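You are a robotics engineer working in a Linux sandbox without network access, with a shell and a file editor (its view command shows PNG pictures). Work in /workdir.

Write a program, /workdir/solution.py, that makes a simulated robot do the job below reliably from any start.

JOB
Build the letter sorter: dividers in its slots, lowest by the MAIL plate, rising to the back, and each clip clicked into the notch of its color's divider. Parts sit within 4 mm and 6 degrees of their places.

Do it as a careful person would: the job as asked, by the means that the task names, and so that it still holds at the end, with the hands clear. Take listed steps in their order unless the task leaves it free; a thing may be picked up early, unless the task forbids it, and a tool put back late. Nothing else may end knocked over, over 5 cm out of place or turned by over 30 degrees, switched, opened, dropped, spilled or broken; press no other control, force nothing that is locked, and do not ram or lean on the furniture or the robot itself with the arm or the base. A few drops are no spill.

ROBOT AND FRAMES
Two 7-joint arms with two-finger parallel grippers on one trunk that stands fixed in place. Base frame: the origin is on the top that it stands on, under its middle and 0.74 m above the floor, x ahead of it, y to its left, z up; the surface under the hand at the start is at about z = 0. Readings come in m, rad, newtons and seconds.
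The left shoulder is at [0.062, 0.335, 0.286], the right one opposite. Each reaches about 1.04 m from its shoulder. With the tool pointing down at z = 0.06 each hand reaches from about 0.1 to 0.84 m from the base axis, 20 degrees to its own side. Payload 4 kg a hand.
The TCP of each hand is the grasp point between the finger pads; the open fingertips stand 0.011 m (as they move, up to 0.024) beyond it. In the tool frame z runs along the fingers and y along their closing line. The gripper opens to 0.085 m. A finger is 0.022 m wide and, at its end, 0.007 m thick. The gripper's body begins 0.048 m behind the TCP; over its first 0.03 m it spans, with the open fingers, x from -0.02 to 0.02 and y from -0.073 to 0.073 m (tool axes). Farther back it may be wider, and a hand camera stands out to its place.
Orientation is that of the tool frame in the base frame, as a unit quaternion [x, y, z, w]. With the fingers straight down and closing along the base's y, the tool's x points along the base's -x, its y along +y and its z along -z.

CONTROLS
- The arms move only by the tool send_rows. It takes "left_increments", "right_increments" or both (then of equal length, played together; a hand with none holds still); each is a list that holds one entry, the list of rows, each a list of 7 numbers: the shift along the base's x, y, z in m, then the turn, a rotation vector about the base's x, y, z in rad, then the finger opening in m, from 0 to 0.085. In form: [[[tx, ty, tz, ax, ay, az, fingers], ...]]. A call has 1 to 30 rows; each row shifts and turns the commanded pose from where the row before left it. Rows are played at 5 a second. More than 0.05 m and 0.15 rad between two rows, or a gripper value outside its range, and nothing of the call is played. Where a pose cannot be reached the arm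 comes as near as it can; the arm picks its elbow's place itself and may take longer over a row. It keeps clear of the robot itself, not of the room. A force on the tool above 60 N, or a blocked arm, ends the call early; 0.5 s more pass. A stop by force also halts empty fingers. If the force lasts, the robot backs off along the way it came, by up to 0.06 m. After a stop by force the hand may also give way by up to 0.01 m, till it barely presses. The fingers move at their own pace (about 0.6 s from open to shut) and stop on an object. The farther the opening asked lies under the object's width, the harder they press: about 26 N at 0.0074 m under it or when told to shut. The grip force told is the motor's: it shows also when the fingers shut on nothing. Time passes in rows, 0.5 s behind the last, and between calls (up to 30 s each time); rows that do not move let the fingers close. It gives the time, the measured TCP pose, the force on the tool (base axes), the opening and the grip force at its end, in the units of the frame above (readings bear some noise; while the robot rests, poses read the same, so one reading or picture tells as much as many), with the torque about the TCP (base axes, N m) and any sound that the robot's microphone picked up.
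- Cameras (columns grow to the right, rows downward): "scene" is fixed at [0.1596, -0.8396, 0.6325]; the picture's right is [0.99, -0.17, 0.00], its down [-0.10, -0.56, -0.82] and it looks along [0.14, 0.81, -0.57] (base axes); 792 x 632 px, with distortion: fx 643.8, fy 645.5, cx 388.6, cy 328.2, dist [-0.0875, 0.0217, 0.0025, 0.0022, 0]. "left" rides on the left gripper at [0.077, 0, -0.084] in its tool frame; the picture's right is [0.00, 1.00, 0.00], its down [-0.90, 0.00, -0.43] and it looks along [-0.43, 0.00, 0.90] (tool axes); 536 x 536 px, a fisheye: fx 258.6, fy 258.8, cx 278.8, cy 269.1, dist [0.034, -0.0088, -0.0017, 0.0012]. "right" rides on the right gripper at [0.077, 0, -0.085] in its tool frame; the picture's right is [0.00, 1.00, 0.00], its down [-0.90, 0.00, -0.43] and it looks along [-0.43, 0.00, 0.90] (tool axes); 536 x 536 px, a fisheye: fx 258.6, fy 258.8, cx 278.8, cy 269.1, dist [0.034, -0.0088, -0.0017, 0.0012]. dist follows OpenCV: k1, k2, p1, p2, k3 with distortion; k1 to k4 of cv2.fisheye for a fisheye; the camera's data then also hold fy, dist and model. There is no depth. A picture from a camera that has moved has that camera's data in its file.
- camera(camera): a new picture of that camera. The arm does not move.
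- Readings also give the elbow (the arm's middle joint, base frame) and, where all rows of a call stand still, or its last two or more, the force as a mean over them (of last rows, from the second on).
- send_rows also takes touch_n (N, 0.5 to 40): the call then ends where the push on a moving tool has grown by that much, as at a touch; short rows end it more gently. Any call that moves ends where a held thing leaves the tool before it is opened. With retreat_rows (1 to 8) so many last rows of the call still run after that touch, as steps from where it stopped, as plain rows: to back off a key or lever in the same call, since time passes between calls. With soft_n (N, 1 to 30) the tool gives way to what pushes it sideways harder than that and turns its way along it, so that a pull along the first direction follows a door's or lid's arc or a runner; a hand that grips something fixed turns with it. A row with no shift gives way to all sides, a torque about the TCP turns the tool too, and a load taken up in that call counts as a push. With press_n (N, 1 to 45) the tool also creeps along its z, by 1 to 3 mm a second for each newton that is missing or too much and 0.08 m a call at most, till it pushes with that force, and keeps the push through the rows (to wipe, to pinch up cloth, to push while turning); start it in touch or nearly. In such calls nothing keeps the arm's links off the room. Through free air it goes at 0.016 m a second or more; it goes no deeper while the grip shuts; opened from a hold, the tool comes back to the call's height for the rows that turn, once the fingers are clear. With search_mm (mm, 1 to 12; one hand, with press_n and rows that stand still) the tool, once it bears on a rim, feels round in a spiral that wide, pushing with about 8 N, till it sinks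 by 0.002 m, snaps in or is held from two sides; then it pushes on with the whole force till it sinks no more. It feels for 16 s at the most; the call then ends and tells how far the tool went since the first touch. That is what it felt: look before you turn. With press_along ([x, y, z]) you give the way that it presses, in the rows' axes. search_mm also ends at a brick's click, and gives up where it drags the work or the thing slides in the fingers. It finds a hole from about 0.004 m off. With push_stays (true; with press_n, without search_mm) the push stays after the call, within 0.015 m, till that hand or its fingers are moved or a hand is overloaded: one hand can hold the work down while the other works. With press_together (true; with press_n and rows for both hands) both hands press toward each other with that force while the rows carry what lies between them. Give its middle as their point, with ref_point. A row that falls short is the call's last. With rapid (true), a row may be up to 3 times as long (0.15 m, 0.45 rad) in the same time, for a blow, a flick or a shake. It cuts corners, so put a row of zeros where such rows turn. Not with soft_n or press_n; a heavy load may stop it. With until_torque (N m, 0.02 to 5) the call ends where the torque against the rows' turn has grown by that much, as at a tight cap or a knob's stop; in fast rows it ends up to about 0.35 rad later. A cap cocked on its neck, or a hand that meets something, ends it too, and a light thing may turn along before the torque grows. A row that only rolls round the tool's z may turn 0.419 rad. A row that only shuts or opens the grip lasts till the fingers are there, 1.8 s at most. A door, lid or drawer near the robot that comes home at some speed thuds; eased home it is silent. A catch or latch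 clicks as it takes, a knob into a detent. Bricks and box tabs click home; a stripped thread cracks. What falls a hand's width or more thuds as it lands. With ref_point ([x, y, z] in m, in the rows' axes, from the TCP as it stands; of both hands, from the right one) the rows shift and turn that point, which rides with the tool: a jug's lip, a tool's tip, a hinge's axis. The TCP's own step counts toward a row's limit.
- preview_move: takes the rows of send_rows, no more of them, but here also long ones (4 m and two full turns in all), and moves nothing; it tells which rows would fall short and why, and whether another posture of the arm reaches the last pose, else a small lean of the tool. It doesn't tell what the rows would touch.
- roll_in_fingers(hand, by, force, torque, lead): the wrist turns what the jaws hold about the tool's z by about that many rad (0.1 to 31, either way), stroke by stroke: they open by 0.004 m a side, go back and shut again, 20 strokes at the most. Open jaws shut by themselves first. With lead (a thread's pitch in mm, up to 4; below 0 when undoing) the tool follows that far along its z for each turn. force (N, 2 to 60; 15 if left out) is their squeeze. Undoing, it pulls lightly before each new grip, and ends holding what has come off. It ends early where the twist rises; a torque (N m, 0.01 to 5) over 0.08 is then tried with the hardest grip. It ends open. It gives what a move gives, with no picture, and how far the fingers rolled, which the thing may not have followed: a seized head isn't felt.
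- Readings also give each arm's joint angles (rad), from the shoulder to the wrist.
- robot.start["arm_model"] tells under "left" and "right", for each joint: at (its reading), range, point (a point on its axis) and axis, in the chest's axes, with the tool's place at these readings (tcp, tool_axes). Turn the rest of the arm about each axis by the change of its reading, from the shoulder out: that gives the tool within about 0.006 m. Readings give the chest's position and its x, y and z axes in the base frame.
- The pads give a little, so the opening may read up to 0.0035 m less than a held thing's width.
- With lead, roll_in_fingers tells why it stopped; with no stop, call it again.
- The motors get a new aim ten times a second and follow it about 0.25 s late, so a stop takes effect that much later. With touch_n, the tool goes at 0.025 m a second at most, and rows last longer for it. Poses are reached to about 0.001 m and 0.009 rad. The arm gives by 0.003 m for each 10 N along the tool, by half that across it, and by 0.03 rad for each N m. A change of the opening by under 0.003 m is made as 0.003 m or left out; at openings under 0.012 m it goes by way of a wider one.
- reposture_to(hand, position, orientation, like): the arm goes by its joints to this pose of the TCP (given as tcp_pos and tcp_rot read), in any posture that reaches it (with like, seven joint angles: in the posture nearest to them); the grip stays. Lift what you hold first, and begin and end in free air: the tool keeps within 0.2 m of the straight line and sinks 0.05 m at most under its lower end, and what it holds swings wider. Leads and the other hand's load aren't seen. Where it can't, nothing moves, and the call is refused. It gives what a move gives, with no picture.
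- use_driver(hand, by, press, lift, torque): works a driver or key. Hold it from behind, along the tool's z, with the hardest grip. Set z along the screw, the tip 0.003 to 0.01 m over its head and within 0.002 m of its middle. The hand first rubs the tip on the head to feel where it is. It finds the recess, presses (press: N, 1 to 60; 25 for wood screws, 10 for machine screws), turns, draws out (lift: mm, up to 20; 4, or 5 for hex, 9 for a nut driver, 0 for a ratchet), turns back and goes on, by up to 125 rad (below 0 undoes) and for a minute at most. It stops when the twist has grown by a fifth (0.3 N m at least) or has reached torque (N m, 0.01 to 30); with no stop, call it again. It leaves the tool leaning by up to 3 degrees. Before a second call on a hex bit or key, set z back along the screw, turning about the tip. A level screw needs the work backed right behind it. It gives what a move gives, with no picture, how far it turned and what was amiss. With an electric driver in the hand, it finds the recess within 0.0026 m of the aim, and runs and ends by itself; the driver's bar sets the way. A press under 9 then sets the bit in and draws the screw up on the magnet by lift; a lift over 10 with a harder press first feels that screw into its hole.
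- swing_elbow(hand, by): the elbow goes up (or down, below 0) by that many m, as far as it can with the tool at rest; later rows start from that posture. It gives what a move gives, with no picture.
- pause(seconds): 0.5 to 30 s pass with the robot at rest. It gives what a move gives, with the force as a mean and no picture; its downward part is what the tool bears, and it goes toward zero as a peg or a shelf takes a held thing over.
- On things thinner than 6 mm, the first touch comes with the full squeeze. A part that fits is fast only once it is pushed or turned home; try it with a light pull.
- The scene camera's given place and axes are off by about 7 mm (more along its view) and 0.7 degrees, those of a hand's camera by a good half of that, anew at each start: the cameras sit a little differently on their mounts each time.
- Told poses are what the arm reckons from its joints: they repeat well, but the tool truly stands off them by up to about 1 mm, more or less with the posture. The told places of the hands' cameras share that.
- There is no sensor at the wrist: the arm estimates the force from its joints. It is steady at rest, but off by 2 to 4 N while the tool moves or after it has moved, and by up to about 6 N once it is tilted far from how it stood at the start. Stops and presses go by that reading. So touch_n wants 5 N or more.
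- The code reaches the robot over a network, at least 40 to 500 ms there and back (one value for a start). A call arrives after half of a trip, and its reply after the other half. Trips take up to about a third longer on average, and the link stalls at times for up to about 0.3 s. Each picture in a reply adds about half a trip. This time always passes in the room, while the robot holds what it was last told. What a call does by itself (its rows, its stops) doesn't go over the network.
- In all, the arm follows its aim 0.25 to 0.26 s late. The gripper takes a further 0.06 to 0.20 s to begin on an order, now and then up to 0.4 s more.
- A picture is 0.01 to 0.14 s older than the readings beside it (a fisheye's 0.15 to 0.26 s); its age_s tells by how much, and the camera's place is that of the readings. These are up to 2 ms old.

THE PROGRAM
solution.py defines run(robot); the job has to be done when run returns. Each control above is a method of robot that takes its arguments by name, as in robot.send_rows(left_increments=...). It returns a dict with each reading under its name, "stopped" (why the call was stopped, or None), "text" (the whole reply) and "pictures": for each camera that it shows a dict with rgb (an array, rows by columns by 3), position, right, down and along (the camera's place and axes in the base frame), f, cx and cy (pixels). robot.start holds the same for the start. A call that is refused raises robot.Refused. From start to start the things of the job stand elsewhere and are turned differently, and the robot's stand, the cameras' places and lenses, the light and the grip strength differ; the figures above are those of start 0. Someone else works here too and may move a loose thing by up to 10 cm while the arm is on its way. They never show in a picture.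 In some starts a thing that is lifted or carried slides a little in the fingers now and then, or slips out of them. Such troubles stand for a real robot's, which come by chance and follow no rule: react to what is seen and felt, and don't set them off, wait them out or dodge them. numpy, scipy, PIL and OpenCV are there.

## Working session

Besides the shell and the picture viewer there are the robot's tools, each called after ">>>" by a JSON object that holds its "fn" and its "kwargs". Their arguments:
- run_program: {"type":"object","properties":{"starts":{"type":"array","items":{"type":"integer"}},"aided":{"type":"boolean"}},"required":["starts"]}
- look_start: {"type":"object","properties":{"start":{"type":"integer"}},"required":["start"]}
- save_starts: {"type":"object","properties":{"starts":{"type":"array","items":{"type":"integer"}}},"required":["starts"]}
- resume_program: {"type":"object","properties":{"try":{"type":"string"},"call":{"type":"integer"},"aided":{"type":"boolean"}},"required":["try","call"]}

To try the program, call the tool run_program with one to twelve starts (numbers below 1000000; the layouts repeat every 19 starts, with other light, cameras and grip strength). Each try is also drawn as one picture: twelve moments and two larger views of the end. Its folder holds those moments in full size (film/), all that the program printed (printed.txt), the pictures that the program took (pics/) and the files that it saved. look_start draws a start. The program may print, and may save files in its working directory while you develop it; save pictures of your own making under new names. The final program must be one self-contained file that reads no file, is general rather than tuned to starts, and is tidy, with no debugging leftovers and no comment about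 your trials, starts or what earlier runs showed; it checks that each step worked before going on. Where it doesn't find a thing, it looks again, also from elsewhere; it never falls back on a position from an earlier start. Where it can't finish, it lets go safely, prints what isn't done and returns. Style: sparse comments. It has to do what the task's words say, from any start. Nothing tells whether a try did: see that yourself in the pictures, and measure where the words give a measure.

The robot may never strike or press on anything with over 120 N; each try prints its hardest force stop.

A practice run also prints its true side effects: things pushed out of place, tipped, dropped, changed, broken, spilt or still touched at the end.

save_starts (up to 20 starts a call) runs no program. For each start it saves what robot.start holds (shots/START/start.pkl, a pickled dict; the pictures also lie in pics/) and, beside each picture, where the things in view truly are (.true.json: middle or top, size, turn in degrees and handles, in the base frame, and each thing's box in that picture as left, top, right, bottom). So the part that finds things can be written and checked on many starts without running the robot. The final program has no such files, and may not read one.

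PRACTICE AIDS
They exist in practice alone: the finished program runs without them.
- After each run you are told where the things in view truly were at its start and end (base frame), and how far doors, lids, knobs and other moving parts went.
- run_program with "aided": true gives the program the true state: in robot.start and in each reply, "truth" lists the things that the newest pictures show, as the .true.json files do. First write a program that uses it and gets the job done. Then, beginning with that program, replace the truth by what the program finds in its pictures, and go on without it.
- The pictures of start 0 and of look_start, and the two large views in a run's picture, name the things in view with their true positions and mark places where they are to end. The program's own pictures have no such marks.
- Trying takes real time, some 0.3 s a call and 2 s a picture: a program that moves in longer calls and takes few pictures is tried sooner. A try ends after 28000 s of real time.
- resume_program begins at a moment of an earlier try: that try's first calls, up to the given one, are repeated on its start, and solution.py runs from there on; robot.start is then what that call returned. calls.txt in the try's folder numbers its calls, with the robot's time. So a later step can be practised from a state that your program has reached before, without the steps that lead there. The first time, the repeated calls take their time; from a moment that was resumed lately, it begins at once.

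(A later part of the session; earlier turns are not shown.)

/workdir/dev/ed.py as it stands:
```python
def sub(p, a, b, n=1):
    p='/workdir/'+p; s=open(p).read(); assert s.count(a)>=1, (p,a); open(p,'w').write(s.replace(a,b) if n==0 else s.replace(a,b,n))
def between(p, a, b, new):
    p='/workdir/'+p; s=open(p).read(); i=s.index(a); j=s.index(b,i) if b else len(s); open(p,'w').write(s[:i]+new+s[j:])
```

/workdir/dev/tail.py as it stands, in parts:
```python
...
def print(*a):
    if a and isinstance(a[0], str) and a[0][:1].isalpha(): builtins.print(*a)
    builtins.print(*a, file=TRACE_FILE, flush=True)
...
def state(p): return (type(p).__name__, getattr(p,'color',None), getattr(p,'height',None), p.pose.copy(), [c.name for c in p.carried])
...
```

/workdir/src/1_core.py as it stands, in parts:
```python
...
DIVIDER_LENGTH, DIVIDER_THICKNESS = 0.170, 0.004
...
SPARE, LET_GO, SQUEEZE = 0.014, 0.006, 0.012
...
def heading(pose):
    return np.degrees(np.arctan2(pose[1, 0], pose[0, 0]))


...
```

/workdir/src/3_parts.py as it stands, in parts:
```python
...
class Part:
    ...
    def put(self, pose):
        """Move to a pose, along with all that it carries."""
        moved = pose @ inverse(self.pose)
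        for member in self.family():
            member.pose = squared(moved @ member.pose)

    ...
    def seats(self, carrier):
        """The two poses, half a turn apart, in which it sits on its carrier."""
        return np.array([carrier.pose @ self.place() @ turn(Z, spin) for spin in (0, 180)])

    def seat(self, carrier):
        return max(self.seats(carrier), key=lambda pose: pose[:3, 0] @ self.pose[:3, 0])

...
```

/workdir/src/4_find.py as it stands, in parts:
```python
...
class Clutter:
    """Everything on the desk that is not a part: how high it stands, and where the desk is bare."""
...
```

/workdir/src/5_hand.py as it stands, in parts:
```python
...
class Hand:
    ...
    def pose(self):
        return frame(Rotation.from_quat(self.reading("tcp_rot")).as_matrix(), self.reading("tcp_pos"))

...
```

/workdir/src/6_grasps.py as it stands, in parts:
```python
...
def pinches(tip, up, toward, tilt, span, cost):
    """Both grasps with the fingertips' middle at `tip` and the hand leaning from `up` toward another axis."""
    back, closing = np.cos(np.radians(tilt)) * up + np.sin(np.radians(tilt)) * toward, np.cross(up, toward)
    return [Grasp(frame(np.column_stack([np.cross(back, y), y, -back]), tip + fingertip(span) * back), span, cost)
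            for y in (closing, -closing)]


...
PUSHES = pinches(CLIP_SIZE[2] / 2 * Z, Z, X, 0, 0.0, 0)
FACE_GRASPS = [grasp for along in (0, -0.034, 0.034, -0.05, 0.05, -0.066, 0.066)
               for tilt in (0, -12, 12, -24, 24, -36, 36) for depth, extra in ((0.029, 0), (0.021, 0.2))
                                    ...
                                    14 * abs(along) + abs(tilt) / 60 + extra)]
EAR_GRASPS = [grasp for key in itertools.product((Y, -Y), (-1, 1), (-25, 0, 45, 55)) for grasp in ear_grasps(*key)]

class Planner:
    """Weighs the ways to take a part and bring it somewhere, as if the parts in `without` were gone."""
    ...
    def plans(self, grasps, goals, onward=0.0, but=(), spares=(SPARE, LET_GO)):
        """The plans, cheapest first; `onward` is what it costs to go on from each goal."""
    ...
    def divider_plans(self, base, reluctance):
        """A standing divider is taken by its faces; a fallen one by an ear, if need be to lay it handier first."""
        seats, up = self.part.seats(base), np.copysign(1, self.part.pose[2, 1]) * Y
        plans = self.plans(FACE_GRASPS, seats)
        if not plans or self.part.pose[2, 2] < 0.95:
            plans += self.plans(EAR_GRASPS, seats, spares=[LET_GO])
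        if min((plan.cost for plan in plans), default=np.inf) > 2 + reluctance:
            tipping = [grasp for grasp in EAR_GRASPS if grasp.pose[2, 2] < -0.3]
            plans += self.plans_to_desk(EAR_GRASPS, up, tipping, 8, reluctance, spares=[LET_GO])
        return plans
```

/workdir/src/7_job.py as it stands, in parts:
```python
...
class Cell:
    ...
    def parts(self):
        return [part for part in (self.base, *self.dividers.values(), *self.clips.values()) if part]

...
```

```bash
cd /workdir && cat src/1_core.py && cat dev/t50.py
```

```text
"""Builds the letter sorter: dividers into the base by height, then each clip onto its divider."""
import functools
import itertools
from collections import namedtuple

import cv2
import numpy as np
from scipy import ndimage
from scipy.sparse.csgraph import dijkstra
from scipy.spatial.transform import Rotation

X, Y, Z = np.eye(3)
CORNERS = np.array(list(itertools.product((-0.5, 0.5), repeat=3)))
DOWN = np.diag([-1.0, 1.0, -1.0, 1.0])
COLORS = ("red", "yellow", "green", "blue")
# Hue range in degrees, and the saturation from which a pixel counts fully.
PAINTS = {"red": (-36, 6, 0.7), "yellow": (-96, -75, 0.7), "green": (-165, -98, 0.4), "blue": (75, 150, 0.35),
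          "wood": (-76, -58, 0.35), "brown": (-49, -12, 0.2), "brass": (-95, -62, 0.4)}

BASE_SIZE = np.array([0.190, 0.122, 0.024])
SLOT_PLACES = (-0.042, -0.014, 0.014, 0.042)
SLOT_SIZE = (0.1215, 0.0055)
DIVIDER_HEIGHTS = (0.065, 0.081, 0.097, 0.113)
DIVIDER_LENGTH, DIVIDER_THICKNESS = 0.170, 0.004
FOOT_HEIGHT = 0.007
TONGUE_LENGTH, TONGUE_HEIGHT = 0.120, 0.015
NOTCH_LENGTH, NOTCH_DEPTH = 0.041, 0.006
STRIPE_SIZE, STRIPE_PLACE, STRIPE_DROP = (0.047, 0.011), 0.0505, 0.0095
CLIP_SIZE = np.array([0.040, 0.014, 0.025])
CHANNEL_WIDTH, CHANNEL_DEPTH = 0.005, 0.012

OPEN = 0.085
FINGER_WIDTH = 0.022
SPARE, LET_GO, SQUEEZE = 0.014, 0.006, 0.012
STANDOFF = 0.045
CARRY_HEIGHT, SAFE_HEIGHT = 0.04, 0.155
# Shares of a part's outline that a picture has to bear out.
TRACE, FOUND, LIKELY, SURE = 0.2, 0.35, 0.5, 0.68
EDGE_NOISE = 1.5
FOCUS = 0.145


class Trouble(Exception):
    """A step did not work out; the caller may look again and retry."""


# ---------------------------------------------------------------- geometry

def frame(rotation=np.eye(3), position=(0, 0, 0)):
    pose = np.eye(4)
    pose[:3, :3], pose[:3, 3] = rotation, position
    return pose


def shift(*vector):
    return frame(position=np.ravel(vector))


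def turn(axis, degrees):
    return frame(Rotation.from_rotvec(np.radians(degrees) * np.asarray(axis, float)).as_matrix())


def twist(six):
    return frame(Rotation.from_rotvec(six[3:]).as_matrix(), six[:3])


def carry(pose, points):
    return np.asarray(points) @ pose[:3, :3].T + pose[:3, 3]


def placed(pose, balls):
    return np.c_[carry(pose, balls[:, :3]), balls[:, 3]]


def squared(pose):
    return frame(Rotation.from_matrix(pose[:3, :3]).as_matrix(), pose[:3, 3])


def unit(vectors):
    return vectors / (np.linalg.norm(vectors, axis=-1, keepdims=True) + 1e-12)


def heading(pose):
    return np.degrees(np.arctan2(pose[1, 0], pose[0, 0]))


def level(pose, height):
    return shift(*pose[:2, 3], height) @ turn(Z, heading(pose))


def rotation_between(a, b):
    return Rotation.from_matrix(b[:3, :3] @ a[:3, :3].T).as_rotvec()


def distance(a, b):
    return np.linalg.norm(a[:3, 3] - b[:3, 3])


inverse = np.linalg.inv


def box_gaps(boxes, points):
    """Signed distance from each point to the nearest box; a box is (pose, size)."""
    gaps = np.full(points.shape[:-1], np.inf)
    for pose, size in boxes:
        over = np.abs((points - pose[:3, 3]) @ pose[:3, :3]) - np.asarray(size) / 2
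        gaps = np.minimum(gaps, np.linalg.norm(np.maximum(over, 0), axis=-1) + np.minimum(over.max(-1), 0))
    return gaps


def ball_gaps(centers, radii, others):
    """Smallest gap between each set of balls (sets x balls x 3) and fixed balls (rows of x, y, z, r)."""
    squares = (centers ** 2).sum(-1)[..., None] - 2 * centers @ others[:, :3].T + (others[:, :3] ** 2).sum(-1)
    return (np.sqrt(np.maximum(squares, 0)) - others[:, 3] - radii[:, None]).min((-1, -2))


# ---------------------------------------------------------------- the robot's shape

def fingertip(opening):
    """How far the fingertips stand beyond the TCP."""
    return np.sqrt(0.0575 ** 2 - (opening / 2 - 0.0055) ** 2) - 0.033


def gripper_balls(opening):
    """Balls (x, y, z, r in the tool frame) that cover the gripper."""
    tip, half = fingertip(opening), opening / 2
    swing = 0.68 - 0.8 * opening / OPEN
    inner, outer = np.array([half + 0.0077, tip - 0.0445]), np.array([half + 0.0257, tip - 0.051])
    crank = np.array([0.0306 + 0.0317 * np.cos(swing), 0.0317 * np.sin(swing) - 0.0835])
    finger = [(x, half + 0.0035, tip - 0.0035 - 0.0065 * k, 0.0036) for x in (-0.008, 0, 0.008) for k in range(6)]
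    finger += [(0, half + 0.007, tip - back, 0.007) for back in (0.014, 0.024, 0.034)]
    for a, b, width, count in ((inner, outer, 0.008, 3), (outer, crank, 0.007, 5), (inner, (0.013, -0.078), 0.012, 5)):
        finger += [(x, *point, 0.0075) for point in np.linspace(a, b, count) for x in (-width, width)]
    finger += [(0, 0.018, -0.078, 0.021), (-0.044, 0.009, -0.106, 0.021), (-0.044, 0.009, -0.124, 0.021),
               (0.057, 0.03, -0.152, 0.02)]
    middle = [(0, 0, -0.108, 0.04), (0.057, 0, -0.152, 0.02), (0.084, 0, -0.098, 0.02)]
    middle += [(0, 0, -back, 0.043) for back in (0.14, 0.18, 0.22)]
    return np.vstack([finger, np.array(finger) * (1, -1, 1, 1), middle])


HULL = np.array([(0, side * y, z, radius) for side in (-1, 1)
                 for y, z, radius in ((0.02, 0.005, 0.022), (0.04, -0.035, 0.03), (0.04, -0.07, 0.032))]
                + [(0, 0, -0.108, 0.045), (0, 0, -0.14, 0.045), (-0.044, 0, -0.115, 0.035), (0.084, 0, -0.098, 0.022),
                   (0.057, 0.02, -0.152, 0.03), (0.057, -0.02, -0.152, 0.03)])
TRUNK = np.array([(0, 0, z, 0.035) for z in np.arange(0.1, 1.2, 0.04)]
                 + [(x, 0, 0.05, 0.055) for x in (-0.04, 0, 0.03)])
SIDE_ROOM = 0.62
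PARKING = {"right": (0.4, -0.6, 0.44), "left": (0.42, 0.45, 0.38)}


class Arm:
    """Kinematics of one arm."""

    LINKS = ((0, 1, 4, 0.052), (1, 3, 10, 0.058), (3, 5, 8, 0.05), (5, 6, 5, 0.044))

    def __init__(self, model, chest):
        self.at = np.array(model["at"])
        self.low, self.high = np.array(model["range"]).T
        self.points = np.array(model["point"]) + chest
        self.axes = unit(np.array(model["axis"]))
        self.tool = frame(Rotation.from_matrix(np.array(model["tool_axes"]).T).as_matrix(),
                          np.array(model["tcp"]) + chest)
        self.pedestal = np.array([(*self.points[0, :2], z, 0.05) for z in np.arange(0.02, 0.3, 0.03)])
        self.radii = np.concatenate([[radius] * count for _, _, count, radius in self.LINKS])

    def forward(self, q):
        """Joint points, joint axes and tool poses for rows of joint angles."""
        q = np.atleast_2d(q)
        moved = np.tile(np.eye(4), (len(q), 1, 1))
        points, axes = [], []
        for point, axis, angle in zip(self.points, self.axes, (q - self.at).T):
            points.append(moved[:, :3, :3] @ point + moved[:, :3, 3])
            axes.append(moved[:, :3, :3] @ axis)
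            moved[:, :3, :3] = moved[:, :3, :3] @ Rotation.from_rotvec(angle[:, None] * axis).as_matrix()
            moved[:, :3, 3] = points[-1] - moved[:, :3, :3] @ point
        return np.stack(points, 1), np.stack(axes, 1), moved @ self.tool

    def solve(self, poses, q, steps=22):
        """Joint angles near q that reach the poses, and which of them do."""
        q = np.array(q, float)
        for _ in range(steps):
            points, axes, tools = self.forward(q)
            turns = Rotation.from_matrix(poses[:, :3, :3] @ tools[:, :3, :3].transpose(0, 2, 1)).as_rotvec()
            error = np.hstack([poses[:, :3, 3] - tools[:, :3, 3], 0.3 * turns])
            jacobian = np.concatenate([np.cross(axes, tools[:, None, :3, 3] - points), 0.3 * axes], 2)
            normal = jacobian.transpose(0, 2, 1) @ jacobian + 1e-4 * np.eye(6)
            step = (jacobian @ np.linalg.solve(normal, error[..., None]))[..., 0]
            q += step / np.maximum(1, 2 * np.abs(step).max(1, keepdims=True))
            q[:, ::2] = (q[:, ::2] + np.pi) % (2 * np.pi) - np.pi
            q[:, 1::2] = np.clip(q[:, 1::2], self.low[1::2], self.high[1::2])
        return q, np.linalg.norm(error, axis=1) < 5e-4

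    def seeds(self, poses):
        """Elbow-up guesses with the elbow swung by several amounts: poses x swings x 7."""
        wrist = poses[:, :3, 3] - 0.31 * poses[:, :3, 2] - self.points[1]
        bearing = np.arctan2(wrist[:, 1], wrist[:, 0]) * np.sign(self.axes[0, 2])
        return np.array([[(angle + 0.6 * swing, 0.5, swing, 1.6, -0.5 * swing, 1.1, 0)
                          for swing in (-1.2, -0.6, 0, 0.6, 1.2)] for angle in bearing])

    def link_centers(self, points):
        return np.concatenate([np.linspace(points[:, a], points[:, b], count, axis=1)
                               for a, b, count, _ in self.LINKS], 1)

    def strain(self, q):
        """A cost for postures near a joint's end, near a singularity or with the elbow far out."""
        slack = np.minimum(q - self.low, self.high - q)
        cost = (np.clip(1 - slack / 0.3, 0, None) ** 2).sum(1) + 0.15 * np.abs(q[:, 2])
        cost += np.clip(1 - np.abs(q[:, 5]) / 0.4, 0, None) + np.clip(1 - q[:, 3] / 0.6, 0, None)
        return np.where((slack.min(1) > 0.05) & (q[:, 3] > 0.25), cost, np.inf)
exec(open('t30.py').read().split("if __name__")[0])
def brief(c,plans,n=4):
    out=[]
    for p in plans[:n]:
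        h=p.hand; ok=dry(h,p.hover)
        out.append((round(float(p.cost),2),h.name[0],np.round(six(p.grasp.pose)[:3]).tolist(),ok))
    return len(plans),out
def dry(h,q):
    keep=dict(h.cell.reply)
    def rep(q):
        pose=h.arm.forward(q)[2][0]
        h.cell.reply=dict(h.cell.reply,**{h.name+'_joint angles':q.tolist(),h.name+'_tcp_pos':pose[:3,3].tolist(),h.name+'_tcp_rot':Rotation.from_matrix(pose[:3,:3]).as_quat().tolist()}); return True
    h.reposture=rep; r=h.travel(q); h.cell.reply=keep; return r
if __name__=='__main__':
    L,c,V=state('028_start2',35); c.clutter=Clutter(V,c.parts())
    print('yellow',brief(c,Planner(c,c.dividers['yellow']).plans_for_seat(c.base,2.2)))
    L,c,V=state('028_start7',87); c.clutter=Clutter(V,c.parts())
    print('wedged',brief(c,Planner(c,c.clips['yellow']).plans_for_seat(c.dividers['yellow'],2.2)))
    clip=c.clips['yellow']
    for d in c.base.carried[1:3]: print(d.name, brief(c,Planner(c,clip,d.family()).shifting_plans(5)))
```

```bash
cd /workdir/dev && cat t30.py | head -60 && time python t51.py 2>&1 | tail -60
```

```text
exec(open('sv.py').read().split("RUNS=")[0])
import resource
def rss(): return resource.getrusage(resource.RUSAGE_SELF).ru_maxrss//1024
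def state(run,n):
    """cell as the survey that ends with view n left it (from the trace), and that survey's views"""
    tr=open(f'/workdir/runs/{run}/trace.txt').read().split('\n'); i=next(i for i,l in enumerate(tr) if re.search(r'surveyed cpu \d+ views\.\.%d '%n,l))
    L=Log(run); c=L.cell; D=L.D['views']
    ks=[]; k=n
    while abs(D[k]['pic']['position'][2]-0.35)<0.02 and len(ks)<11: ks.append(k); k-=1
    if n<18: ks=range(9)
    V=[L.view(k) for k in sorted(ks)]
    for h in c.hands: h.correction=([v for v in D[:n+1] if v['hand']==h.name][-1] if n>17 else next(v for v in D[n+1:] if v['hand']==h.name))['corr'].copy()
    c.heights=dict(zip(COLORS,DIVIDER_HEIGHTS)); c.dividers={}; c.clips={}; names={}
    for l in tr[i+1:i+10]:
        m=re.match(r'\s+(base|\w+ divider|\w+ clip) \S* \[([^\]]*)\] yaw (\S+) up \[([^\]]*)\] (\[.*\])',l)
        if not m: break
        name=m.group(1); p=np.array(m.group(2).split(),float)/1000; up=unit(np.array(m.group(4).split(),float))
        R0=Rotation.align_vectors([Z],[up])[0].as_matrix(); pose=frame(R0); pose=shift(p)@turn(Z,float(m.group(3))-heading(pose))@pose
        col=name.split()[0]
        part=Base(pose) if name=='base' else Divider(col,c.heights[col],pose) if 'divider' in name else Clip(col,pose)
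        names[name]=(part,eval(m.group(5)))
        if name=='base': c.base=part
        else: (c.dividers if 'divider' in name else c.clips)[col]=part
    for part,car in names.values(): part.carried=[names[k][0] for k in car]
    c.front=-c.base.pose[:3,1]; c.clicked={k.color for d in c.base.carried for k in d.carried}
    c.reply=dict(D[n]['reply'])
    for h in c.hands:
        pose=h.arm.forward(h.home)[2][0]
        c.reply.update({h.name+'_joint angles':h.home.tolist(),h.name+'_tcp_pos':pose[:3,3].tolist(),h.name+'_tcp_rot':Rotation.from_matrix(pose[:3,:3]).as_quat().tolist()})
    return L,c,V
if __name__=='__main__':
    print('start',rss())
    L,c,V=state('024_start0',103); print(len(V),rss())
    base=c.base; find_sorter(V,base,c.front); print('sorter',rss())
    over=sorted(V,key=lambda view: np.linalg.norm((view.eye - base.pose[:3, 3])[:2]))[:2]
    d=c.dividers['red']; k=Clip('red',d.pose); k.put(k.seat(d)); d.carried=[k]
    fit(over, base.family(), base.family(), {view: leeway(1, 0.15) for view in over}, 4)
    for v in V:
        k.put(k.seat(d)); print(v.n, v.eye, fit([v],[k],base.family(),{k:leeway(0.3,0.2)},6))
    k.put(k.seat(d)); print(fit(over,[k],base.family(),{k:leeway(0.3,0.2)},6))
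    save([np.ascontiguousarray(draw(v,[k],base.family(),8,600)) for v in over],'a.png',2)
    find_clip(V,'green',[base]); print('clip',rss())
    find_fallen(V,Divider('green',0.097,np.eye(4)),[base],0.5); print('fallen',rss())
    c.clutter=Clutter(V,c.parts()); print('clutter',rss())
    P=Planner(c,c.clips['green']); P.shifting_plans(16); print('plans',rss())
    P=Planner(c,c.dividers['green']); P.plans(FACE_GRASPS,c.dividers['green'].seats(base)); print('plans',rss())
    up=Y; P.plans_to_desk(EAR_GRASPS, up, EAR_GRASPS, 8, 1, spares=[LET_GO]); print('plans',rss())
028_start2 free 196 take [0 4] goal [196 160] (4, [(3.01, 'l', [44.0, 0.0, 1.0], True), (3.05, 'l', [44.0, 0.0, -7.0], True), (3.41, 'l', [44.0, 0.0, -7.0], True), (3.45, 'l', [44.0, 0.0, 1.0], True)])
(0.034, 24, 29, 0) cr 0.00 [ inf 1.71] [2.71  inf 0.83  inf]
(0.034, 24, 29, 1) cr 0.00 [inf 1.7] [2.56  inf 0.48  inf]
(0.034, 24, 21, 0) cr 0.00 [ inf 1.67] [2.52  inf 0.71  inf]
(0.034, 24, 21, 1) cr 0.00 [ inf 1.65] [2.44  inf 0.28  inf]
(0, 0, 21, 0) 0 [ 82.  72. 657. 218.  82. 253.  59. 107.] strain inf [-1.85  0.47 -1.64  2.53  0.88  0.62  0.93]
(0, 0, 21, 1) 0 [101.  95. 669. 219.  85. 257. 128.  61.] strain inf [-1.66  0.03 -1.05  2.53  0.07  0.37 -1.09]
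(0, 12, 21, 0) 0 [ 55.  46. 665. 218.  73. 220. -37.  84.] strain inf [-1.95  0.79 -1.57  2.53  0.9   0.79  1.11]
(0, 12, 21, 1) 0 [ 75.  76. 681. 219.  79. 221.  76.  45.] strain inf [-1.78  0.33 -0.99  2.53  0.28  0.45 -1.1 ]
(0, 24, 21, 0) 0 [ 14.  19. 632. 218.  45. 177. -94.  94.] strain inf [-2.03  1.09 -1.56  2.53  0.86  1.    1.27]
(0, 24, 21, 1) 0 [ 18.  44. 636. 219.  48. 181.  24.  67.] strain inf [-1.82  0.55 -0.9   2.53  0.28  0.59 -0.97]
(0.034, 0, 21, 0) 0 [ 74.  65. 689. 218.  86. 240.  30.  69.] strain inf [-1.93  0.56 -1.57  2.53  0.99  0.69  1.01]
(0.034, 0, 21, 1) 0 [100.  95. 699. 219.  90. 243.  93.  27.] strain inf [-1.74  0.17 -1.03  2.53  0.42  0.37 -1.3 ]
(0.034, 12, 21, 0) 0 [ 42.  35. 672. 218.  66. 208. -53.  69.] strain inf [-2.02  0.89 -1.57  2.53  0.94  0.91  1.19]
(0.034, 12, 21, 1) 0 [ 61.  66. 682. 219.  71. 209.  58.  37.] strain inf [-1.82  0.39 -0.93  2.53  0.37  0.49 -1.08]
(0.034, 24, 21, 0) 5 [ 37.  37. 663. 221.  69. 180.   8.  62.] strain 0.88 [-1.31  0.41 -0.11  2.47 -0.21  0.66  2.9 ]
(0.034, 24, 21, 1) 5 [ 40.  53. 663. 225.  69. 180.   8.  39.] strain inf [-0.49  0.56  1.01  2.5  -0.66  0.91  0.46]
(0.05, 0, 21, 0) 0 [ 70.  62. 700. 218.  87. 234.  14.  56.] strain inf [-1.96  0.62 -1.55  2.53  1.03  0.74  1.03]
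(0.05, 0, 21, 1) 0 [ 97.  95. 709. 219.  92. 236.  81.  15.] strain inf [-1.75  0.22 -0.98  2.53  0.51  0.37 -1.33]
(0.05, 12, 21, 0) 0 [ 37.  31. 674. 218.  63. 202. -58.  65.] strain inf [-2.05  0.93 -1.57  2.53  0.95  0.97  1.24]
(0.05, 12, 21, 1) 0 [ 54.  60. 679. 219.  67. 205.  51.  37.] strain inf [-1.84  0.42 -0.91  2.53  0.39  0.52 -1.06]
(0.05, 24, 21, 0) 5 [ 46.  13. 679. 226.  83. 150.  -8.  46.] strain 0.84 [-0.32  1.22  1.76  2.46 -0.82  1.59 -2.02]
(0.05, 24, 21, 1) 5 [ 54.  63. 679. 225.  83. 180.  -8.  23.] strain 0.70 [-0.52  0.58  1.    2.45 -0.65  0.94  0.45]
(0.066, 0, 21, 0) 0 [ 67.  60. 708. 218.  87. 228.   1.  46.] strain inf [-1.99  0.67 -1.54  2.53  1.06  0.79  1.06]
(0.066, 0, 21, 1) 0 [ 94.  93. 717. 219.  93. 229.  72.   6.] strain inf [-1.75  0.25 -0.93  2.53  0.57  0.38 -1.33]
(0.066, 12, 21, 0) 3 [ 38.  34. 682. 219.  68. 202.  42.  55.] strain inf [-1.7   0.36 -0.67  2.52  0.22  0.52  2.35]
(0.066, 12, 21, 1) 2 [ 53.  59. 682. 218.  68. 202.  42.  32.] strain inf [-1.85  0.44 -0.9   2.52  0.41  0.55 -1.02]
(0.066, 24, 21, 0) 5 [ 57.  22. 694. 226.  97. 149. -24.  30.] strain 0.63 [-0.34  1.23  1.74  2.41 -0.84  1.61 -2.04]
(0.066, 24, 21, 1) 5 [ 69.  74. 694. 225.  97. 180. -24.   7.] strain 0.50 [-0.55  0.59  0.99  2.41 -0.64  0.96  0.45]
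028_start7 free 196 take [0 5] goal [196 160] (5, [(1.83, 'l', [44.0, 0.0, 1.0], True), (1.86, 'l', [44.0, 0.0, -7.0], True), (2.8, 'l', [71.0, 0.0, 3.0], True), (3.24, 'l', [44.0, 0.0, -7.0], True), (3.29, 'l', [44.0, 0.0, 1.0], True)])
028_start11 free 196 take [0 6] goal [184 150] (6, [(2.17, 'l', [39.0, 0.0, -5.0], True), (2.18, 'l', [39.0, 0.0, 3.0], True), (2.99, 'l', [39.0, 0.0, -5.0], True), (2.99, 'l', [39.0, 0.0, 3.0], True), (3.06, 'l', [55.0, 0.0, -5.0], True)])
real	0m12.988s
user	0m12.689s
sys	0m0.441s
```

```bash
cd /workdir/dev && cat > t52.py <<'EOF'
exec(open('t50.py').read().split("if __name__=='__main__':\n    L,c,V=state('028_start2'")[0])
import time
def grid(al,ti,de=((0.029,0),(0.021,0.2))):
    al=sorted({s*a for a in al for s in (-1,1)},key=abs); ti=sorted({s*a for a in ti for s in (-1,1)},key=abs)
    keys=[(a,t,d,s) for a in al for t in ti for d,_ in de for s in (0,1)]
    return keys,[grasp for along in al for tilt in ti for depth, extra in de
               for grasp in pinches(along * X - depth * Z, Z, X, tilt, DIVIDER_THICKNESS, 14 * abs(along) + abs(tilt) / 60 + extra)]
G={'old':grid((0,.034,.05,.066),(0,12,24,36)),'fine':grid((0,.017,.034,.05,.066),(0,10,18,26,34)),'fine2':grid((0,.02,.034,.05,.066),(0,10,18,24,30,36))}
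for run,n in (('028_start2',16),('028_start7',16),('028_start11',16)):
    L,c,V=state(run,n); c.clutter=Clutter(V,c.parts())
    r=c.dividers['red']; r.put(r.seat(c.base)); c.base.carried=[r]
    d=c.dividers['yellow']; P=Planner(c,d); print(run,np.round(d.pose[:3,3],3),heading(d.pose))
    for room in (0.62,0.635,0.65):
      SIDE_ROOM=room
      for name,(keys,g) in G.items():
        t=time.time(); plans=P.plans(g,d.seats(c.base))
        ks=[(keys[next(i for i,x in enumerate(g) if x is p.grasp)][:2],round(float(p.cost),2)) for p in plans]
        print('  ',room,name,len(g),len(plans),'%.1fs'%(time.time()-t),ks[:4],sorted({k for k,_ in ks}))
EOF
time python t52.py
```

```text
028_start2 [0.16 0.39 0.09] 93.6
   0.62 old 196 4 0.4s [((0.034, 24), 3.01), ((0.034, 24), 3.05), ((0.034, 24), 3.41), ((0.034, 24), 3.45)] [(0.034, 24)]
   0.62 fine 324 7 0.6s [((0.017, 26), 3.12), ((0.066, 18), 3.27), ((0.066, 18), 3.3), ((0.017, 26), 3.38)] [(0.017, 26), (0.05, 18), (0.066, 18)]
   0.62 fine2 396 10 0.7s [((0.034, 24), 3.01), ((0.034, 24), 3.05), ((0, 30), 3.24), ((0.066, 18), 3.27)] [(0, 30), (0.034, 24), (0.05, 18), (0.066, 18)]
   0.635 old 196 8 0.4s [((0.034, 24), 2.01), ((0.05, 24), 2.05), ((0.034, 24), 2.05), ((0.05, 24), 2.1)] [(0.034, 24), (0.05, 24)]
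   0.635 fine 324 16 0.7s [((0.034, 26), 1.88), ((0.034, 26), 1.93), ((0.017, 26), 2.12), ((0.066, 18), 2.27)] [(-0.017, 34), (0, 34), (0.017, 26), (0.034, 26), (0.05, 18), (0.066, 18)]
   0.635 fine2 396 20 0.8s [((0, 30), 1.93), ((0.034, 24), 2.01), ((0.05, 24), 2.05), ((0.034, 24), 2.05)] [(-0.02, 36), (0, 30), (0.02, 30), (0.034, 24), (0.05, 18), (0.05, 24), (0.066, 18)]
   0.65 old 196 16 0.5s [((0, 36), 1.52), ((0, 36), 1.59), ((0.05, 24), 1.98), ((0.034, 24), 2.01)] [(0, 36), (0.034, 24), (0.05, 24), (0.066, 24)]
   0.65 fine 324 25 0.7s [((0, 34), 1.54), ((0, 34), 1.59), ((0.034, 26), 1.88), ((0.05, 26), 1.91)] [(-0.017, 34), (0, 34), (0.017, 26), (0.017, 34), (0.034, 26), (0.05, 18), (0.05, 26), (0.066, 18)]
   0.65 fine2 396 34 0.9s [((0, 36), 1.52), ((0, 36), 1.59), ((0.02, 30), 1.71), ((0.02, 30), 1.76)] [(-0.02, 36), (0, 30), (0, 36), (0.02, 30), (0.034, 24), (0.034, 30), (0.05, 18), (0.05, 24), (0.066, 18), (0.066, 24)]
028_start7 [0.16 0.39 0.09] 87.8
   0.62 old 196 5 0.4s [((0.034, 24), 1.83), ((0.034, 24), 1.86), ((0.066, 12), 2.8), ((0.034, 24), 3.24)] [(0.034, 24), (0.066, 12)]
   0.62 fine 324 16 0.7s [((0.017, 26), 1.7), ((0.017, 26), 1.74), ((0.05, 18), 2.08), ((0.05, 18), 2.11)] [(-0.017, 34), (0.017, 26), (0.05, 18), (0.066, 18)]
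   0.62 fine2 396 20 0.8s [((0, 30), 1.57), ((0, 30), 1.66), ((0.02, 24), 1.83), ((0.034, 24), 1.83)] [(0, 30), (0.02, 24), (0.034, 24), (0.05, 18), (0.066, 18)]
   0.635 old 196 11 0.4s [((0.034, 24), 1.79), ((0.05, 24), 1.83), ((0.034, 24), 1.83), ((0.05, 24), 1.88)] [(-0.034, 36), (0.034, 24), (0.05, 24), (0.066, 12)]
   0.635 fine 324 24 0.8s [((0.017, 26), 1.7), ((0.034, 26), 1.71), ((0.017, 26), 1.74), ((0.034, 26), 1.76)] [(-0.017, 34), (0, 34), (0.017, 26), (0.034, 26), (0.05, 18), (0.066, 18)]
   0.635 fine2 396 34 0.9s [((0, 30), 1.57), ((0, 30), 1.66), ((0.02, 30), 1.7), ((0.034, 24), 1.79)] [(-0.034, 36), (-0.02, 36), (0, 30), (0.02, 24), (0.02, 30), (0.034, 24), (0.05, 18), (0.05, 24), (0.066, 18)]
   0.65 old 196 20 0.5s [((0.034, 24), 1.79), ((0, 36), 1.8), ((0.05, 24), 1.83), ((0.034, 24), 1.83)] [(-0.034, 36), (0, 36), (0.034, 24), (0.05, 24), (0.066, 12), (0.066, 24)]
   0.65 fine 324 32 0.8s [((0.017, 26), 1.7), ((0.034, 26), 1.71), ((0, 34), 1.74), ((0.017, 26), 1.74)] [(-0.017, 34), (0, 34), (0.017, 26), (0.017, 34), (0.034, 26), (0.05, 18), (0.05, 26), (0.066, 18)]
   0.65 fine2 396 47 1.0s [((0, 30), 1.57), ((0.02, 30), 1.64), ((0, 30), 1.66), ((0.034, 30), 1.7)] [(-0.034, 36), (-0.02, 36), (0, 30), (0, 36), (0.02, 24), (0.02, 30), (0.034, 24), (0.034, 30), (0.05, 18), (0.05, 24), (0.066, 18), (0.066, 24)]
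028_start11 [0.16 0.45 0.09] 92.3
   0.62 old 196 6 0.4s [((0.034, 12), 2.17), ((0.034, 12), 2.18), ((0.034, 12), 2.99), ((0.034, 12), 2.99)] [(0.034, 12), (0.05, 12)]
   0.62 fine 324 18 0.7s [((0, 18), 1.71), ((0.017, 18), 1.74), ((0.017, 18), 1.76), ((0, 18), 2.12)] [(-0.066, 34), (-0.034, 26), (0, 18), (0.017, 18), (0.034, 10), (0.05, 10), (0.066, 10)]
   0.62 fine2 396 19 0.8s [((0, 18), 1.71), ((-0.02, 24), 1.88), ((0, 18), 2.12), ((0.05, 10), 2.19)] [(-0.05, 30), (-0.02, 24), (0, 18), (0.02, 18), (0.034, 10), (0.05, 10), (0.066, 10)]
   0.635 old 196 18 0.5s [((0, 24), 1.43), ((0.034, 12), 1.99), ((0.034, 12), 1.99), ((0.05, 12), 2.06)] [(-0.066, 36), (0, 24), (0.034, 12), (0.05, 12), (0.066, 12)]
   0.635 fine 324 34 0.8s [((0.017, 18), 1.55), ((0.017, 18), 1.57), ((-0.017, 26), 1.63), ((-0.017, 26), 1.67)] [(-0.066, 34), (-0.05, 34), (-0.034, 26), (-0.017, 26), (0, 18), (0.017, 18), (0.034, 10), (0.034, 18), (0.05, 10), (0.066, 10)]
   0.635 fine2 396 39 1.0s [((0, 24), 1.43), ((0.02, 18), 1.54), ((0.02, 18), 1.57), ((0, 18), 1.71)] [(-0.066, 36), (-0.05, 30), (-0.034, 30), (-0.02, 24), (0, 18), (0, 24), (0.02, 18), (0.034, 10), (0.034, 18), (0.05, 10), (0.066, 10)]
   0.65 old 196 24 0.5s [((0, 24), 1.24), ((0, 24), 1.28), ((0, 24), 1.7), ((0, 24), 1.75)] [(-0.066, 36), (-0.05, 36), (0, 24), (0.034, 12), (0.05, 12), (0.066, 12)]
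   0.65 fine 324 49 0.9s [((0, 26), 1.2), ((0, 26), 1.27), ((0.034, 18), 1.53), ((0.017, 18), 1.55)] [(-0.066, 34), (-0.05, 34), (-0.034, 26), (-0.034, 34), (-0.017, 26), (0, 18), (0, 26), (0.017, 18), (0.034, 10), (0.034, 18), (0.05, 10), (0.05, 18), (0.066, 10)]
   0.65 fine2 396 53 1.0s [((0, 24), 1.24), ((0, 24), 1.28), ((-0.02, 30), 1.53), ((0.034, 18), 1.53)] [(-0.066, 36), (-0.05, 30), (-0.05, 36), (-0.034, 30), (-0.02, 24), (-0.02, 30), (0, 18), (0, 24), (0.02, 18), (0.034, 10), (0.034, 18), (0.05, 10), (0.05, 18), (0.066, 10)]
real	0m25.111s
user	0m24.866s
sys	0m0.399s
```

```bash
cd /workdir && cp -r src bak/src_029pre && cat > /tmp/e1.py <<'EOF'
exec(open('/workdir/dev/ed.py').read())
sub('src/1_core.py','SIDE_ROOM = 0.62','SIDE_ROOM = 0.63')
between('src/6_grasps.py','FACE_GRASPS = [','EAR_GRASPS = [','''FACE_GRASPS = [grasp for along in (0, -0.02, 0.02, -0.034, 0.034, -0.05, 0.05, -0.066, 0.066)
               for tilt in (0, -10, 10, -18, 18, -24, 24, -30, 30, -36, 36)
               for depth, extra in ((0.029, 0), (0.021, 0.2))
               for grasp in pinches(along * X - depth * Z, Z, X, tilt, DIVIDER_THICKNESS,
                                    14 * abs(along) + abs(tilt) / 60 + extra)]
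''')
sub('src/6_grasps.py','''        if not plans or self.part.pose[2, 2] < 0.95:
            plans += self.plans(EAR_GRASPS, seats, spares=[LET_GO])
''','''        if self.part.pose[2, 2] > 0.95:
            return plans
        plans += self.plans(EAR_GRASPS, seats, spares=[LET_GO])
''')
EOF
cat dev/ed.py; python /tmp/e1.py && sed -n 75,90p src/6_grasps.py && cat dev/drop.py dev/h2.py dev/build.sh
```

```text
def sub(p, a, b, n=1):
    p='/workdir/'+p; s=open(p).read(); assert s.count(a)>=1, (p,a); open(p,'w').write(s.replace(a,b) if n==0 else s.replace(a,b,n))
def between(p, a, b, new):
    p='/workdir/'+p; s=open(p).read(); i=s.index(a); j=s.index(b,i) if b else len(s); open(p,'w').write(s[:i]+new+s[j:])


PUSHES = pinches(CLIP_SIZE[2] / 2 * Z, Z, X, 0, 0.0, 0)
FACE_GRASPS = [grasp for along in (0, -0.02, 0.02, -0.034, 0.034, -0.05, 0.05, -0.066, 0.066)
               for tilt in (0, -10, 10, -18, 18, -24, 24, -30, 30, -36, 36)
               for depth, extra in ((0.029, 0), (0.021, 0.2))
               for grasp in pinches(along * X - depth * Z, Z, X, tilt, DIVIDER_THICKNESS,
                                    14 * abs(along) + abs(tilt) / 60 + extra)]
EAR_GRASPS = [grasp for key in itertools.product((Y, -Y), (-1, 1), (-25, 0, 45, 55)) for grasp in ear_grasps(*key)]


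class Planner:
    """Weighs the ways to take a part and bring it somewhere, as if the parts in `without` were gone."""

    def __init__(self, cell, part, without=()):
        self.cell, self.part, self.ignored = cell, part, [part, *without]


# ---- development harness: lets go of held parts on the way, to practise the recovery
import zlib
DROP = dict(share=None, ferrying=False)
def drop_now(hand, step):
    print('       DROP', hand.held.name, DROP['share'], np.round((hand.pose @ hand.hold)[:3, 3] * 1000))
    DROP['share'] = None
    step = list(0.5 * np.array(step[:3])) + [0, 0, 0]
    rows = [step + [hand.opening]] * 1 + [step + [min(OPEN, hand.grasp.span + 0.009)]] * 3 + [[0] * 6 + [min(OPEN, hand.grasp.span + 0.009)]] * 4 + [[0] * 6 + [hand.opening]] * 2
    hand.cell.reply = hand.robot.send_rows(**{hand.name + '_increments': [rows]})
    if hand.width > hand.grasp.span - 0.003:
        hand.cell.reply = hand.robot.send_rows(**{hand.name + '_increments': [[[0] * 6 + [hand.opening]] * 3]})
    hand.check_grip()
def arm_drops(robot, choose):
    rng = np.random.default_rng(zlib.crc32(robot.start['pictures']['scene']['rgb'].tobytes()))
    ferry, send = Hand.ferry, Hand.send
    def ferry2(h, goals, above):
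        DROP['share'] = choose(h, goals, rng); DROP['ferrying'] = True
        try: ferry(h, goals, above)
        finally: DROP['ferrying'] = False
    def send2(h, rows, **o):
        if h.held and DROP['ferrying'] and DROP['share'] is not None and len(rows) > 8 and rows[0] != rows[-1]:
            k = max(1, int(DROP['share'] * len(rows)) - 2)
            send(h, rows[:k]); drop_now(h, rows[min(k, len(rows) - 1)])
        return send(h, rows, **o)
    Hand.ferry, Hand.send = ferry2, send2
    return rng
PATIENCE = 4
_run2 = run
def run(robot):
    todo = {}
    def choose(h, goals, rng):
        to_seat = (goals[0] @ h.hold)[2, 3] > 0.05
        if to_seat and h.held.name in todo: return todo.pop(h.held.name)
    rng = arm_drops(robot, choose)
    if rng.random() < 0.6:
        todo[rng.choice(COLORS) + ' divider'] = rng.uniform(0.25, 1.05)
    else:
        for c in rng.choice(COLORS, 2, replace=False): todo[c + ' clip'] = rng.uniform(0.85, 1.1)
    print('       todo', todo)
    _run2(robot)
#!/bin/bash
cd /workdir
if [ "$1" = final ]; then cat src/*.py > solution.py; else cat src/*.py dev/tail.py > solution.py; fi
shift
for a in "$@"; do if [ -f "$a" ]; then cat "$a" >> solution.py; else echo "$a" >> solution.py; fi; done
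python -c "import runpy; runpy.run_path('solution.py')" && wc -l solution.py
```

```bash
cd /workdir && cat src/3_parts.py
```

```text
# ---------------------------------------------------------------- the parts

class Part:
    """A rigid thing made of painted blocks (center, size, paint).

    MARK is a point in its color; PERCH is how much too high it stands where it has missed its seat."""

    def __init__(self, name, pose, blocks, spacing):
        self.name, self.pose, self.blocks = name, pose, blocks
        self.carried = []
        rows = []
        for index, (center, size, _) in enumerate(blocks):
            for axis, a, b in itertools.product(range(3), (-0.5, 0.5), (-0.5, 0.5)):
                count = int(size[axis] / spacing)
                for share in (np.arange(count) + 0.5) / max(count, 1) - 0.5:
                    rows.append((*(center + np.roll((share, a, b), axis) * size), axis, index))
        rows = np.array(rows)
        self.edges = rows[self.is_sharp(rows[:, :3])]
        corners = np.array([center + sign * np.array(size) / 2 for center, size, _ in blocks for sign in (-1, 1)])
        self.middle, self.size = (corners.max(0) + corners.min(0)) / 2, np.ptp(corners, axis=0)

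    def is_sharp(self, points):
        return np.ones(len(points), bool)

    def shown_edges(self):
        return self.edges

    def family(self):
        return [self] + [member for part in self.carried for member in part.family()]

    def put(self, pose):
        """Move to a pose, along with all that it carries."""
        moved = pose @ inverse(self.pose)
        for member in self.family():
            member.pose = squared(moved @ member.pose)

    def nudge(self, motion):
        self.put(self.pose @ motion)

    def seats(self, carrier):
        """The two poses, half a turn apart, in which it sits on its carrier."""
        return np.array([carrier.pose @ self.place() @ turn(Z, spin) for spin in (0, 180)])

    def seat(self, carrier):
        return max(self.seats(carrier), key=lambda pose: pose[:3, 0] @ self.pose[:3, 0])

    def is_home(self, carrier):
        """Whether it is in its seat, but for a last push."""
        off = inverse(self.seat(carrier)) @ self.pose
        return np.abs(off[:3, 3] / (0.003, 0.002, 0.006)).max() < 1 and off[:3, :3].diagonal().min() > 0.995

    @property
    def up(self):
        """Which of its axes points upward the most."""
        axis = np.abs(self.pose[2, :3]).argmax()
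        return np.eye(3)[axis] * np.sign(self.pose[2, axis])

    def play(self):
        """How far it may be off its pose, as it rests on a level surface or else leans on something."""
        if self.pose[2, :3] @ self.up < 0.995:
            return leeway(3, 3)
        return leeway(10 - 9 * np.abs(self.up), 0.3 + 10 * np.abs(self.up))

    def box(self):
        return self.pose @ shift(self.middle), self.size

    def corners(self):
        return carry(self.pose, self.middle + self.size * CORNERS)

    def balls(self, hold):
        """Balls in the tool frame that stand for the part while it is held."""
        radius = self.size.min() / 2
        spans = [np.linspace(radius - side / 2, side / 2 - radius, int(side / 0.02) + 2) for side in self.size]
        centers = np.unique(list(itertools.product(*spans)), axis=0) + self.middle
        return np.c_[carry(hold, centers), np.full(len(centers), radius)]


class Base(Part):
    """The origin is under its middle, x runs along the slots, and the MAIL plate faces -y."""

    def __init__(self, pose):
        top = BASE_SIZE[2]
        slots = [((0, y, top), (*SLOT_SIZE, 2e-5), "slot") for y in SLOT_PLACES]
        super().__init__("base", pose, [((0, 0, top / 2), BASE_SIZE, "brown"), *slots], 0.0027)

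    def shown_edges(self):
        return self.edges[~np.isin(self.edges[:, 4], [1 + DIVIDER_HEIGHTS.index(d.height) for d in self.carried])]


class Divider(Part):
    """The origin is in the middle of its top line, x runs along it and z points up."""

    MARK = np.array([STRIPE_PLACE, 0, -STRIPE_DROP])
    PERCH = TONGUE_HEIGHT

    def __init__(self, color, height, pose):
        self.color, self.height = color, height
        ear, board = (DIVIDER_LENGTH - NOTCH_LENGTH) / 2, height - TONGUE_HEIGHT - NOTCH_DEPTH
        blocks = [((0, 0, -NOTCH_DEPTH - board / 2), (DIVIDER_LENGTH, DIVIDER_THICKNESS, board), "wood"),
                  ((0, 0, TONGUE_HEIGHT / 2 - height), (TONGUE_LENGTH, DIVIDER_THICKNESS, TONGUE_HEIGHT), "wood")]
        for side in (-1, 1):
            blocks.append(((side * (NOTCH_LENGTH + ear) / 2, 0, -NOTCH_DEPTH / 2),
                           (ear, DIVIDER_THICKNESS, NOTCH_DEPTH), "wood"))
            blocks.append(((side * STRIPE_PLACE, 0, -STRIPE_DROP),
                           (STRIPE_SIZE[0], DIVIDER_THICKNESS + 2e-5, STRIPE_SIZE[1]), color))
        super().__init__(f"{color} divider", pose, blocks, 0.003)

    def is_sharp(self, points):
        return (DIVIDER_LENGTH / 2 - np.abs(points[:, 0]) > 0.008) | (points[:, 2] < -0.008)

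    def play(self):
        return leeway((2, 8, 0.5), (0.2, 0.2, 4)) if self.pose[2, 2] > 0.999 else leeway(8, 4)

    def place(self):
        """Where it belongs, in the base's frame."""
        return shift(0, SLOT_PLACES[DIVIDER_HEIGHTS.index(self.height)], BASE_SIZE[2] - TONGUE_HEIGHT + self.height)


class Clip(Part):
    """The origin is in its middle, x runs along the channel and z points to the closed side."""

    MARK = np.zeros(3)
    PERCH = NOTCH_DEPTH

    def __init__(self, color, pose):
        self.color = color
        length, width, height = CLIP_SIZE
        wall = (width - CHANNEL_WIDTH) / 2
        blocks = [((0, 0, CHANNEL_DEPTH / 2), (length, width, height - CHANNEL_DEPTH), color)]
        blocks += [((0, side * (width - wall) / 2, (CHANNEL_DEPTH - height) / 2), (length, wall, CHANNEL_DEPTH), color)
                   for side in (-1, 1)]
        super().__init__(f"{color} clip", pose, blocks, 0.0015)

    def place(self):
        """Where it belongs, in its divider's frame."""
        return shift(0, 0, CLIP_SIZE[2] / 2 - NOTCH_DEPTH - CHANNEL_DEPTH)


# ---------------------------------------------------------------- fitting parts to pictures

class Outline:
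    """The points of a part's painted edges that a view should show."""

    def __init__(self, view, part, scene, paints):
        self.view, self.part = view, part
        scene = [part] + [other for other in scene if other is not part]
        boxes = [(item.pose @ shift(center), size) for item in scene for center, size, _ in item.blocks]
        painted = np.array([paint for item in scene for *_, paint in item.blocks] + ["room"])
        edges = part.shown_edges()
        edges = edges[np.isin(painted[edges[:, 4].astype(int)], paints or painted)]
        self.local, self.axis, self.block = edges[:, :3], edges[:, 3].astype(int), edges[:, 4].astype(int)
        points, _, normals = self.geometry()
        normals *= np.linalg.norm(points - view.eye, axis=1, keepdims=True) / view.focal.mean()
        within, inner, outer, beyond = (first_hits(view.eye, points + pixels * normals, boxes)
                                        for pixels in (-1.5, -0.1, 0.1, 2.5))
        keep = (inner == self.block) & (painted[outer] != painted[self.block])
        keep &= (painted[within] == painted[inner]) & (painted[beyond] == painted[outer])
        keep &= (painted[self.block] != "wood") | ~np.isin(outer, np.flatnonzero(painted[:len(part.blocks)] != "wood"))
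        keep[keep] = view.sees(points[keep])
        self.local, self.axis, self.block = self.local[keep], self.axis[keep], self.block[keep]
        self.paints = painted[self.block]

    def geometry(self):
        """The points, their edges' directions, and the outward directions across the line of sight."""
        pose = self.part.pose
        points, along = carry(pose, self.local), pose[:3, :3].T[self.axis]
        centers = carry(pose, [center for center, *_ in self.part.blocks])[self.block]
        normals = unit(np.cross(points - self.view.eye, along))
        return points, along, normals * np.sign((normals * (points - centers)).sum(1, keepdims=True))

    def measure(self, reach):
        """Search across each edge for the paint's border, up to `reach` pixels away."""
        self.points, along, self.normals = self.geometry()
        rays = self.points - self.view.eye
        self.pixel = np.linalg.norm(rays, axis=1) / self.view.focal.mean()
        steps = np.arange(-reach - 2, reach + 2.1, 0.5)
        line = self.points[:, None] + (self.pixel[:, None] * steps)[..., None] * self.normals[:, None]
        beside = (self.pixel[:, None] * np.cross(self.normals, unit(rays)))[:, None]
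        rgb = np.mean([self.view.sample(self.view.project(line + k * beside)) for k in (-0.8, 0, 0.8)], 0)
        like = np.zeros(rgb.shape[:2])
        for paint in set(self.paints):
            like[self.paints == paint] = likeness(rgb[self.paints == paint], paint)
        border = np.clip(like[:, :-8] - like[:, 8:], 0, 1)
        slope = np.linalg.norm(rgb[:, 2:] - rgb[:, :-2], axis=2)
        best = (border * slope[:, 3:-3] * np.exp(-0.5 * (steps[4:-4] / reach) ** 2)).argmax(1)
        rows = np.arange(len(best))
        before, peak, after = (slope[rows, best + k] for k in (2, 3, 4))
        self.miss = steps[best + 4] + np.clip(0.25 * (after - before) / np.maximum(2 * peak - before - after, 1e-6),
                                              -0.5, 0.5)
        self.found = border[rows, best] > 0.25
        washed_out = self.view.sample(self.view.project(line[:, int(2 * reach), None]), self.view.glare)[:, 0] > 0.5
        self.length = np.linalg.norm(np.cross(along, unit(rays)), axis=1) * (self.found | ~washed_out)
        self.strength = self.found * self.length * border[rows, best] * np.where(self.paints == "brown", 0.3, 1)

    def jacobian(self, owner):
        if isinstance(owner, Part) and self.part in owner.family():
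            pose, sign = owner.pose, 1
        elif owner is self.view:
            pose, sign = self.view.pose, -1
        elif owner is self.view.hand:
            pose, sign = self.view.tool @ shift(0, 0, FOCUS), -1
        else:
            return np.zeros((len(self.points), 6))
        normals = self.normals @ pose[:3, :3]
        return sign * np.hstack([normals, np.cross(carry(inverse(pose), self.points), normals)]) / self.pixel[:, None]


def leeway(millimeters, degrees):
    return np.r_[np.ones(3) * millimeters / 1000, np.ones(3) * np.radians(degrees)] + 1e-6


def fit(views, parts, scene, free, reach=10, paints=None):
    """Move the owners in `free` (parts, views or hands, each within its leeway) till the parts match the views.

    Returns for each part the share of its outline that was found in place."""
    weights = 1 / np.concatenate(list(free.values())) ** 2
    moved = np.zeros(len(weights))
    for stage, reach in enumerate((reach, reach, reach / 2, reach / 2, 3, 2, 2)):
        if stage in (0, 2, 5):
            outlines = [Outline(view, part, scene, paints) for view in views for part in parts
                        if view.in_picture(view.project(part.corners())).any()]
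            outlines = [outline for outline in outlines if len(outline.local)]
        if not outlines:
            break
        for outline in outlines:
            outline.measure(np.ceil(reach))
        miss = np.concatenate([outline.miss for outline in outlines])
        strength = np.concatenate([outline.strength for outline in outlines])
        jacobian = np.block([[outline.jacobian(owner) for owner in free] for outline in outlines])
        step = np.zeros(len(weights))
        for scale in (reach, reach / 2, reach / 4, reach / 4):
            weighted = jacobian.T * strength / (1 + ((miss - jacobian @ step) / scale) ** 2) ** 2 / EDGE_NOISE ** 2
            step = np.linalg.solve(weighted @ jacobian + np.diag(weights), weighted @ miss - weights * moved)
        moved += step
        for owner, six in zip(free, step.reshape(-1, 6)):
            owner.nudge(twist(six))
    shares = []
    for part in parts:
        own = [outline for outline in outlines if outline.part is part]
        in_place = sum(outline.length @ (outline.found & (np.abs(outline.miss) < 1.5)) for outline in own)
        shares.append(in_place / (sum(outline.length.sum() for outline in own) + 8))
    return shares
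```

```bash
cd /workdir/dev && python t50.py 2>&1 | tail; grep -n "DROP\|Looking again\|todo" ../runs/028_start7/trace.txt | head -20; grep -n "DROP\|Looking again\|todo" ../runs/028_start3/trace.txt | head -20;  grep -n "DROP\|Looking again\|todo" ../runs/028_start9/trace.txt | head -20; ls ../runs/028_start7 ../runs/028_start7/film
```

```text
yellow (16, [(2.18, 'l', [60.0, 0.0, 1.0], True), (2.18, 'l', [44.0, 0.0, 1.0], True), (2.21, 'l', [60.0, 0.0, -7.0], True), (2.25, 'l', [44.0, 0.0, -7.0], True)])
wedged (0, [])
yellow divider (0, [])
green divider (0, [])
1:       todo {'green clip': 1.0180029074327752, 'yellow clip': 0.9095557234110496}
203:Looking again: the yellow clip is not where it was.
228:       DROP yellow clip 0.9095557234110496 [205. 123. 134.]
230:Looking again: the yellow clip slipped out of the fingers.
254:Looking again: the fingers did not close on the yellow clip.
278:Looking again: the fingers did not close on the yellow clip.
306:Looking again: the fingers did not close on the yellow clip.
1:       todo {'red clip': 0.9738747175408147, 'green clip': 0.8590456944243499}
161:       DROP red clip 0.9738747175408147 [209.   7. 102.]
163:Looking again: the red clip slipped out of the fingers.
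300:       DROP green clip 0.8590456944243499 [248. -19. 127.]
302:Looking again: the green clip slipped out of the fingers.
338:Looking again: no hand can reach the green clip.
359:Looking again: the green clip is not where it was.
397:Looking again: no hand can reach the green clip.
441:Looking again: no hand can reach the green clip.
1:       todo {'green clip': 1.0157242150015626, 'yellow clip': 0.8626210478935705}
125:Looking again: the red clip is not where it was.
199:       DROP yellow clip 0.8626210478935705 [257.  10. 133.]
201:Looking again: the yellow clip slipped out of the fingers.
241:Looking again: no hand can reach the yellow clip.
285:Looking again: no hand can reach the yellow clip.
331:Looking again: no hand can reach the yellow clip.
376:Looking again: no hand can reach the yellow clip.
../runs/028_start7:
calls.txt
film
film.png
log.pkl
pics
printed.txt
solution.py
trace.txt

../runs/028_start7/film:
00_0s.png
01_46s.png
02_87s.png
03_135s.png
04_225s.png
05_326s.png
06_415s.png
07_587s.png
08_811s.png
09_1020s.png
10_1192s.png
11_1349s.png
```

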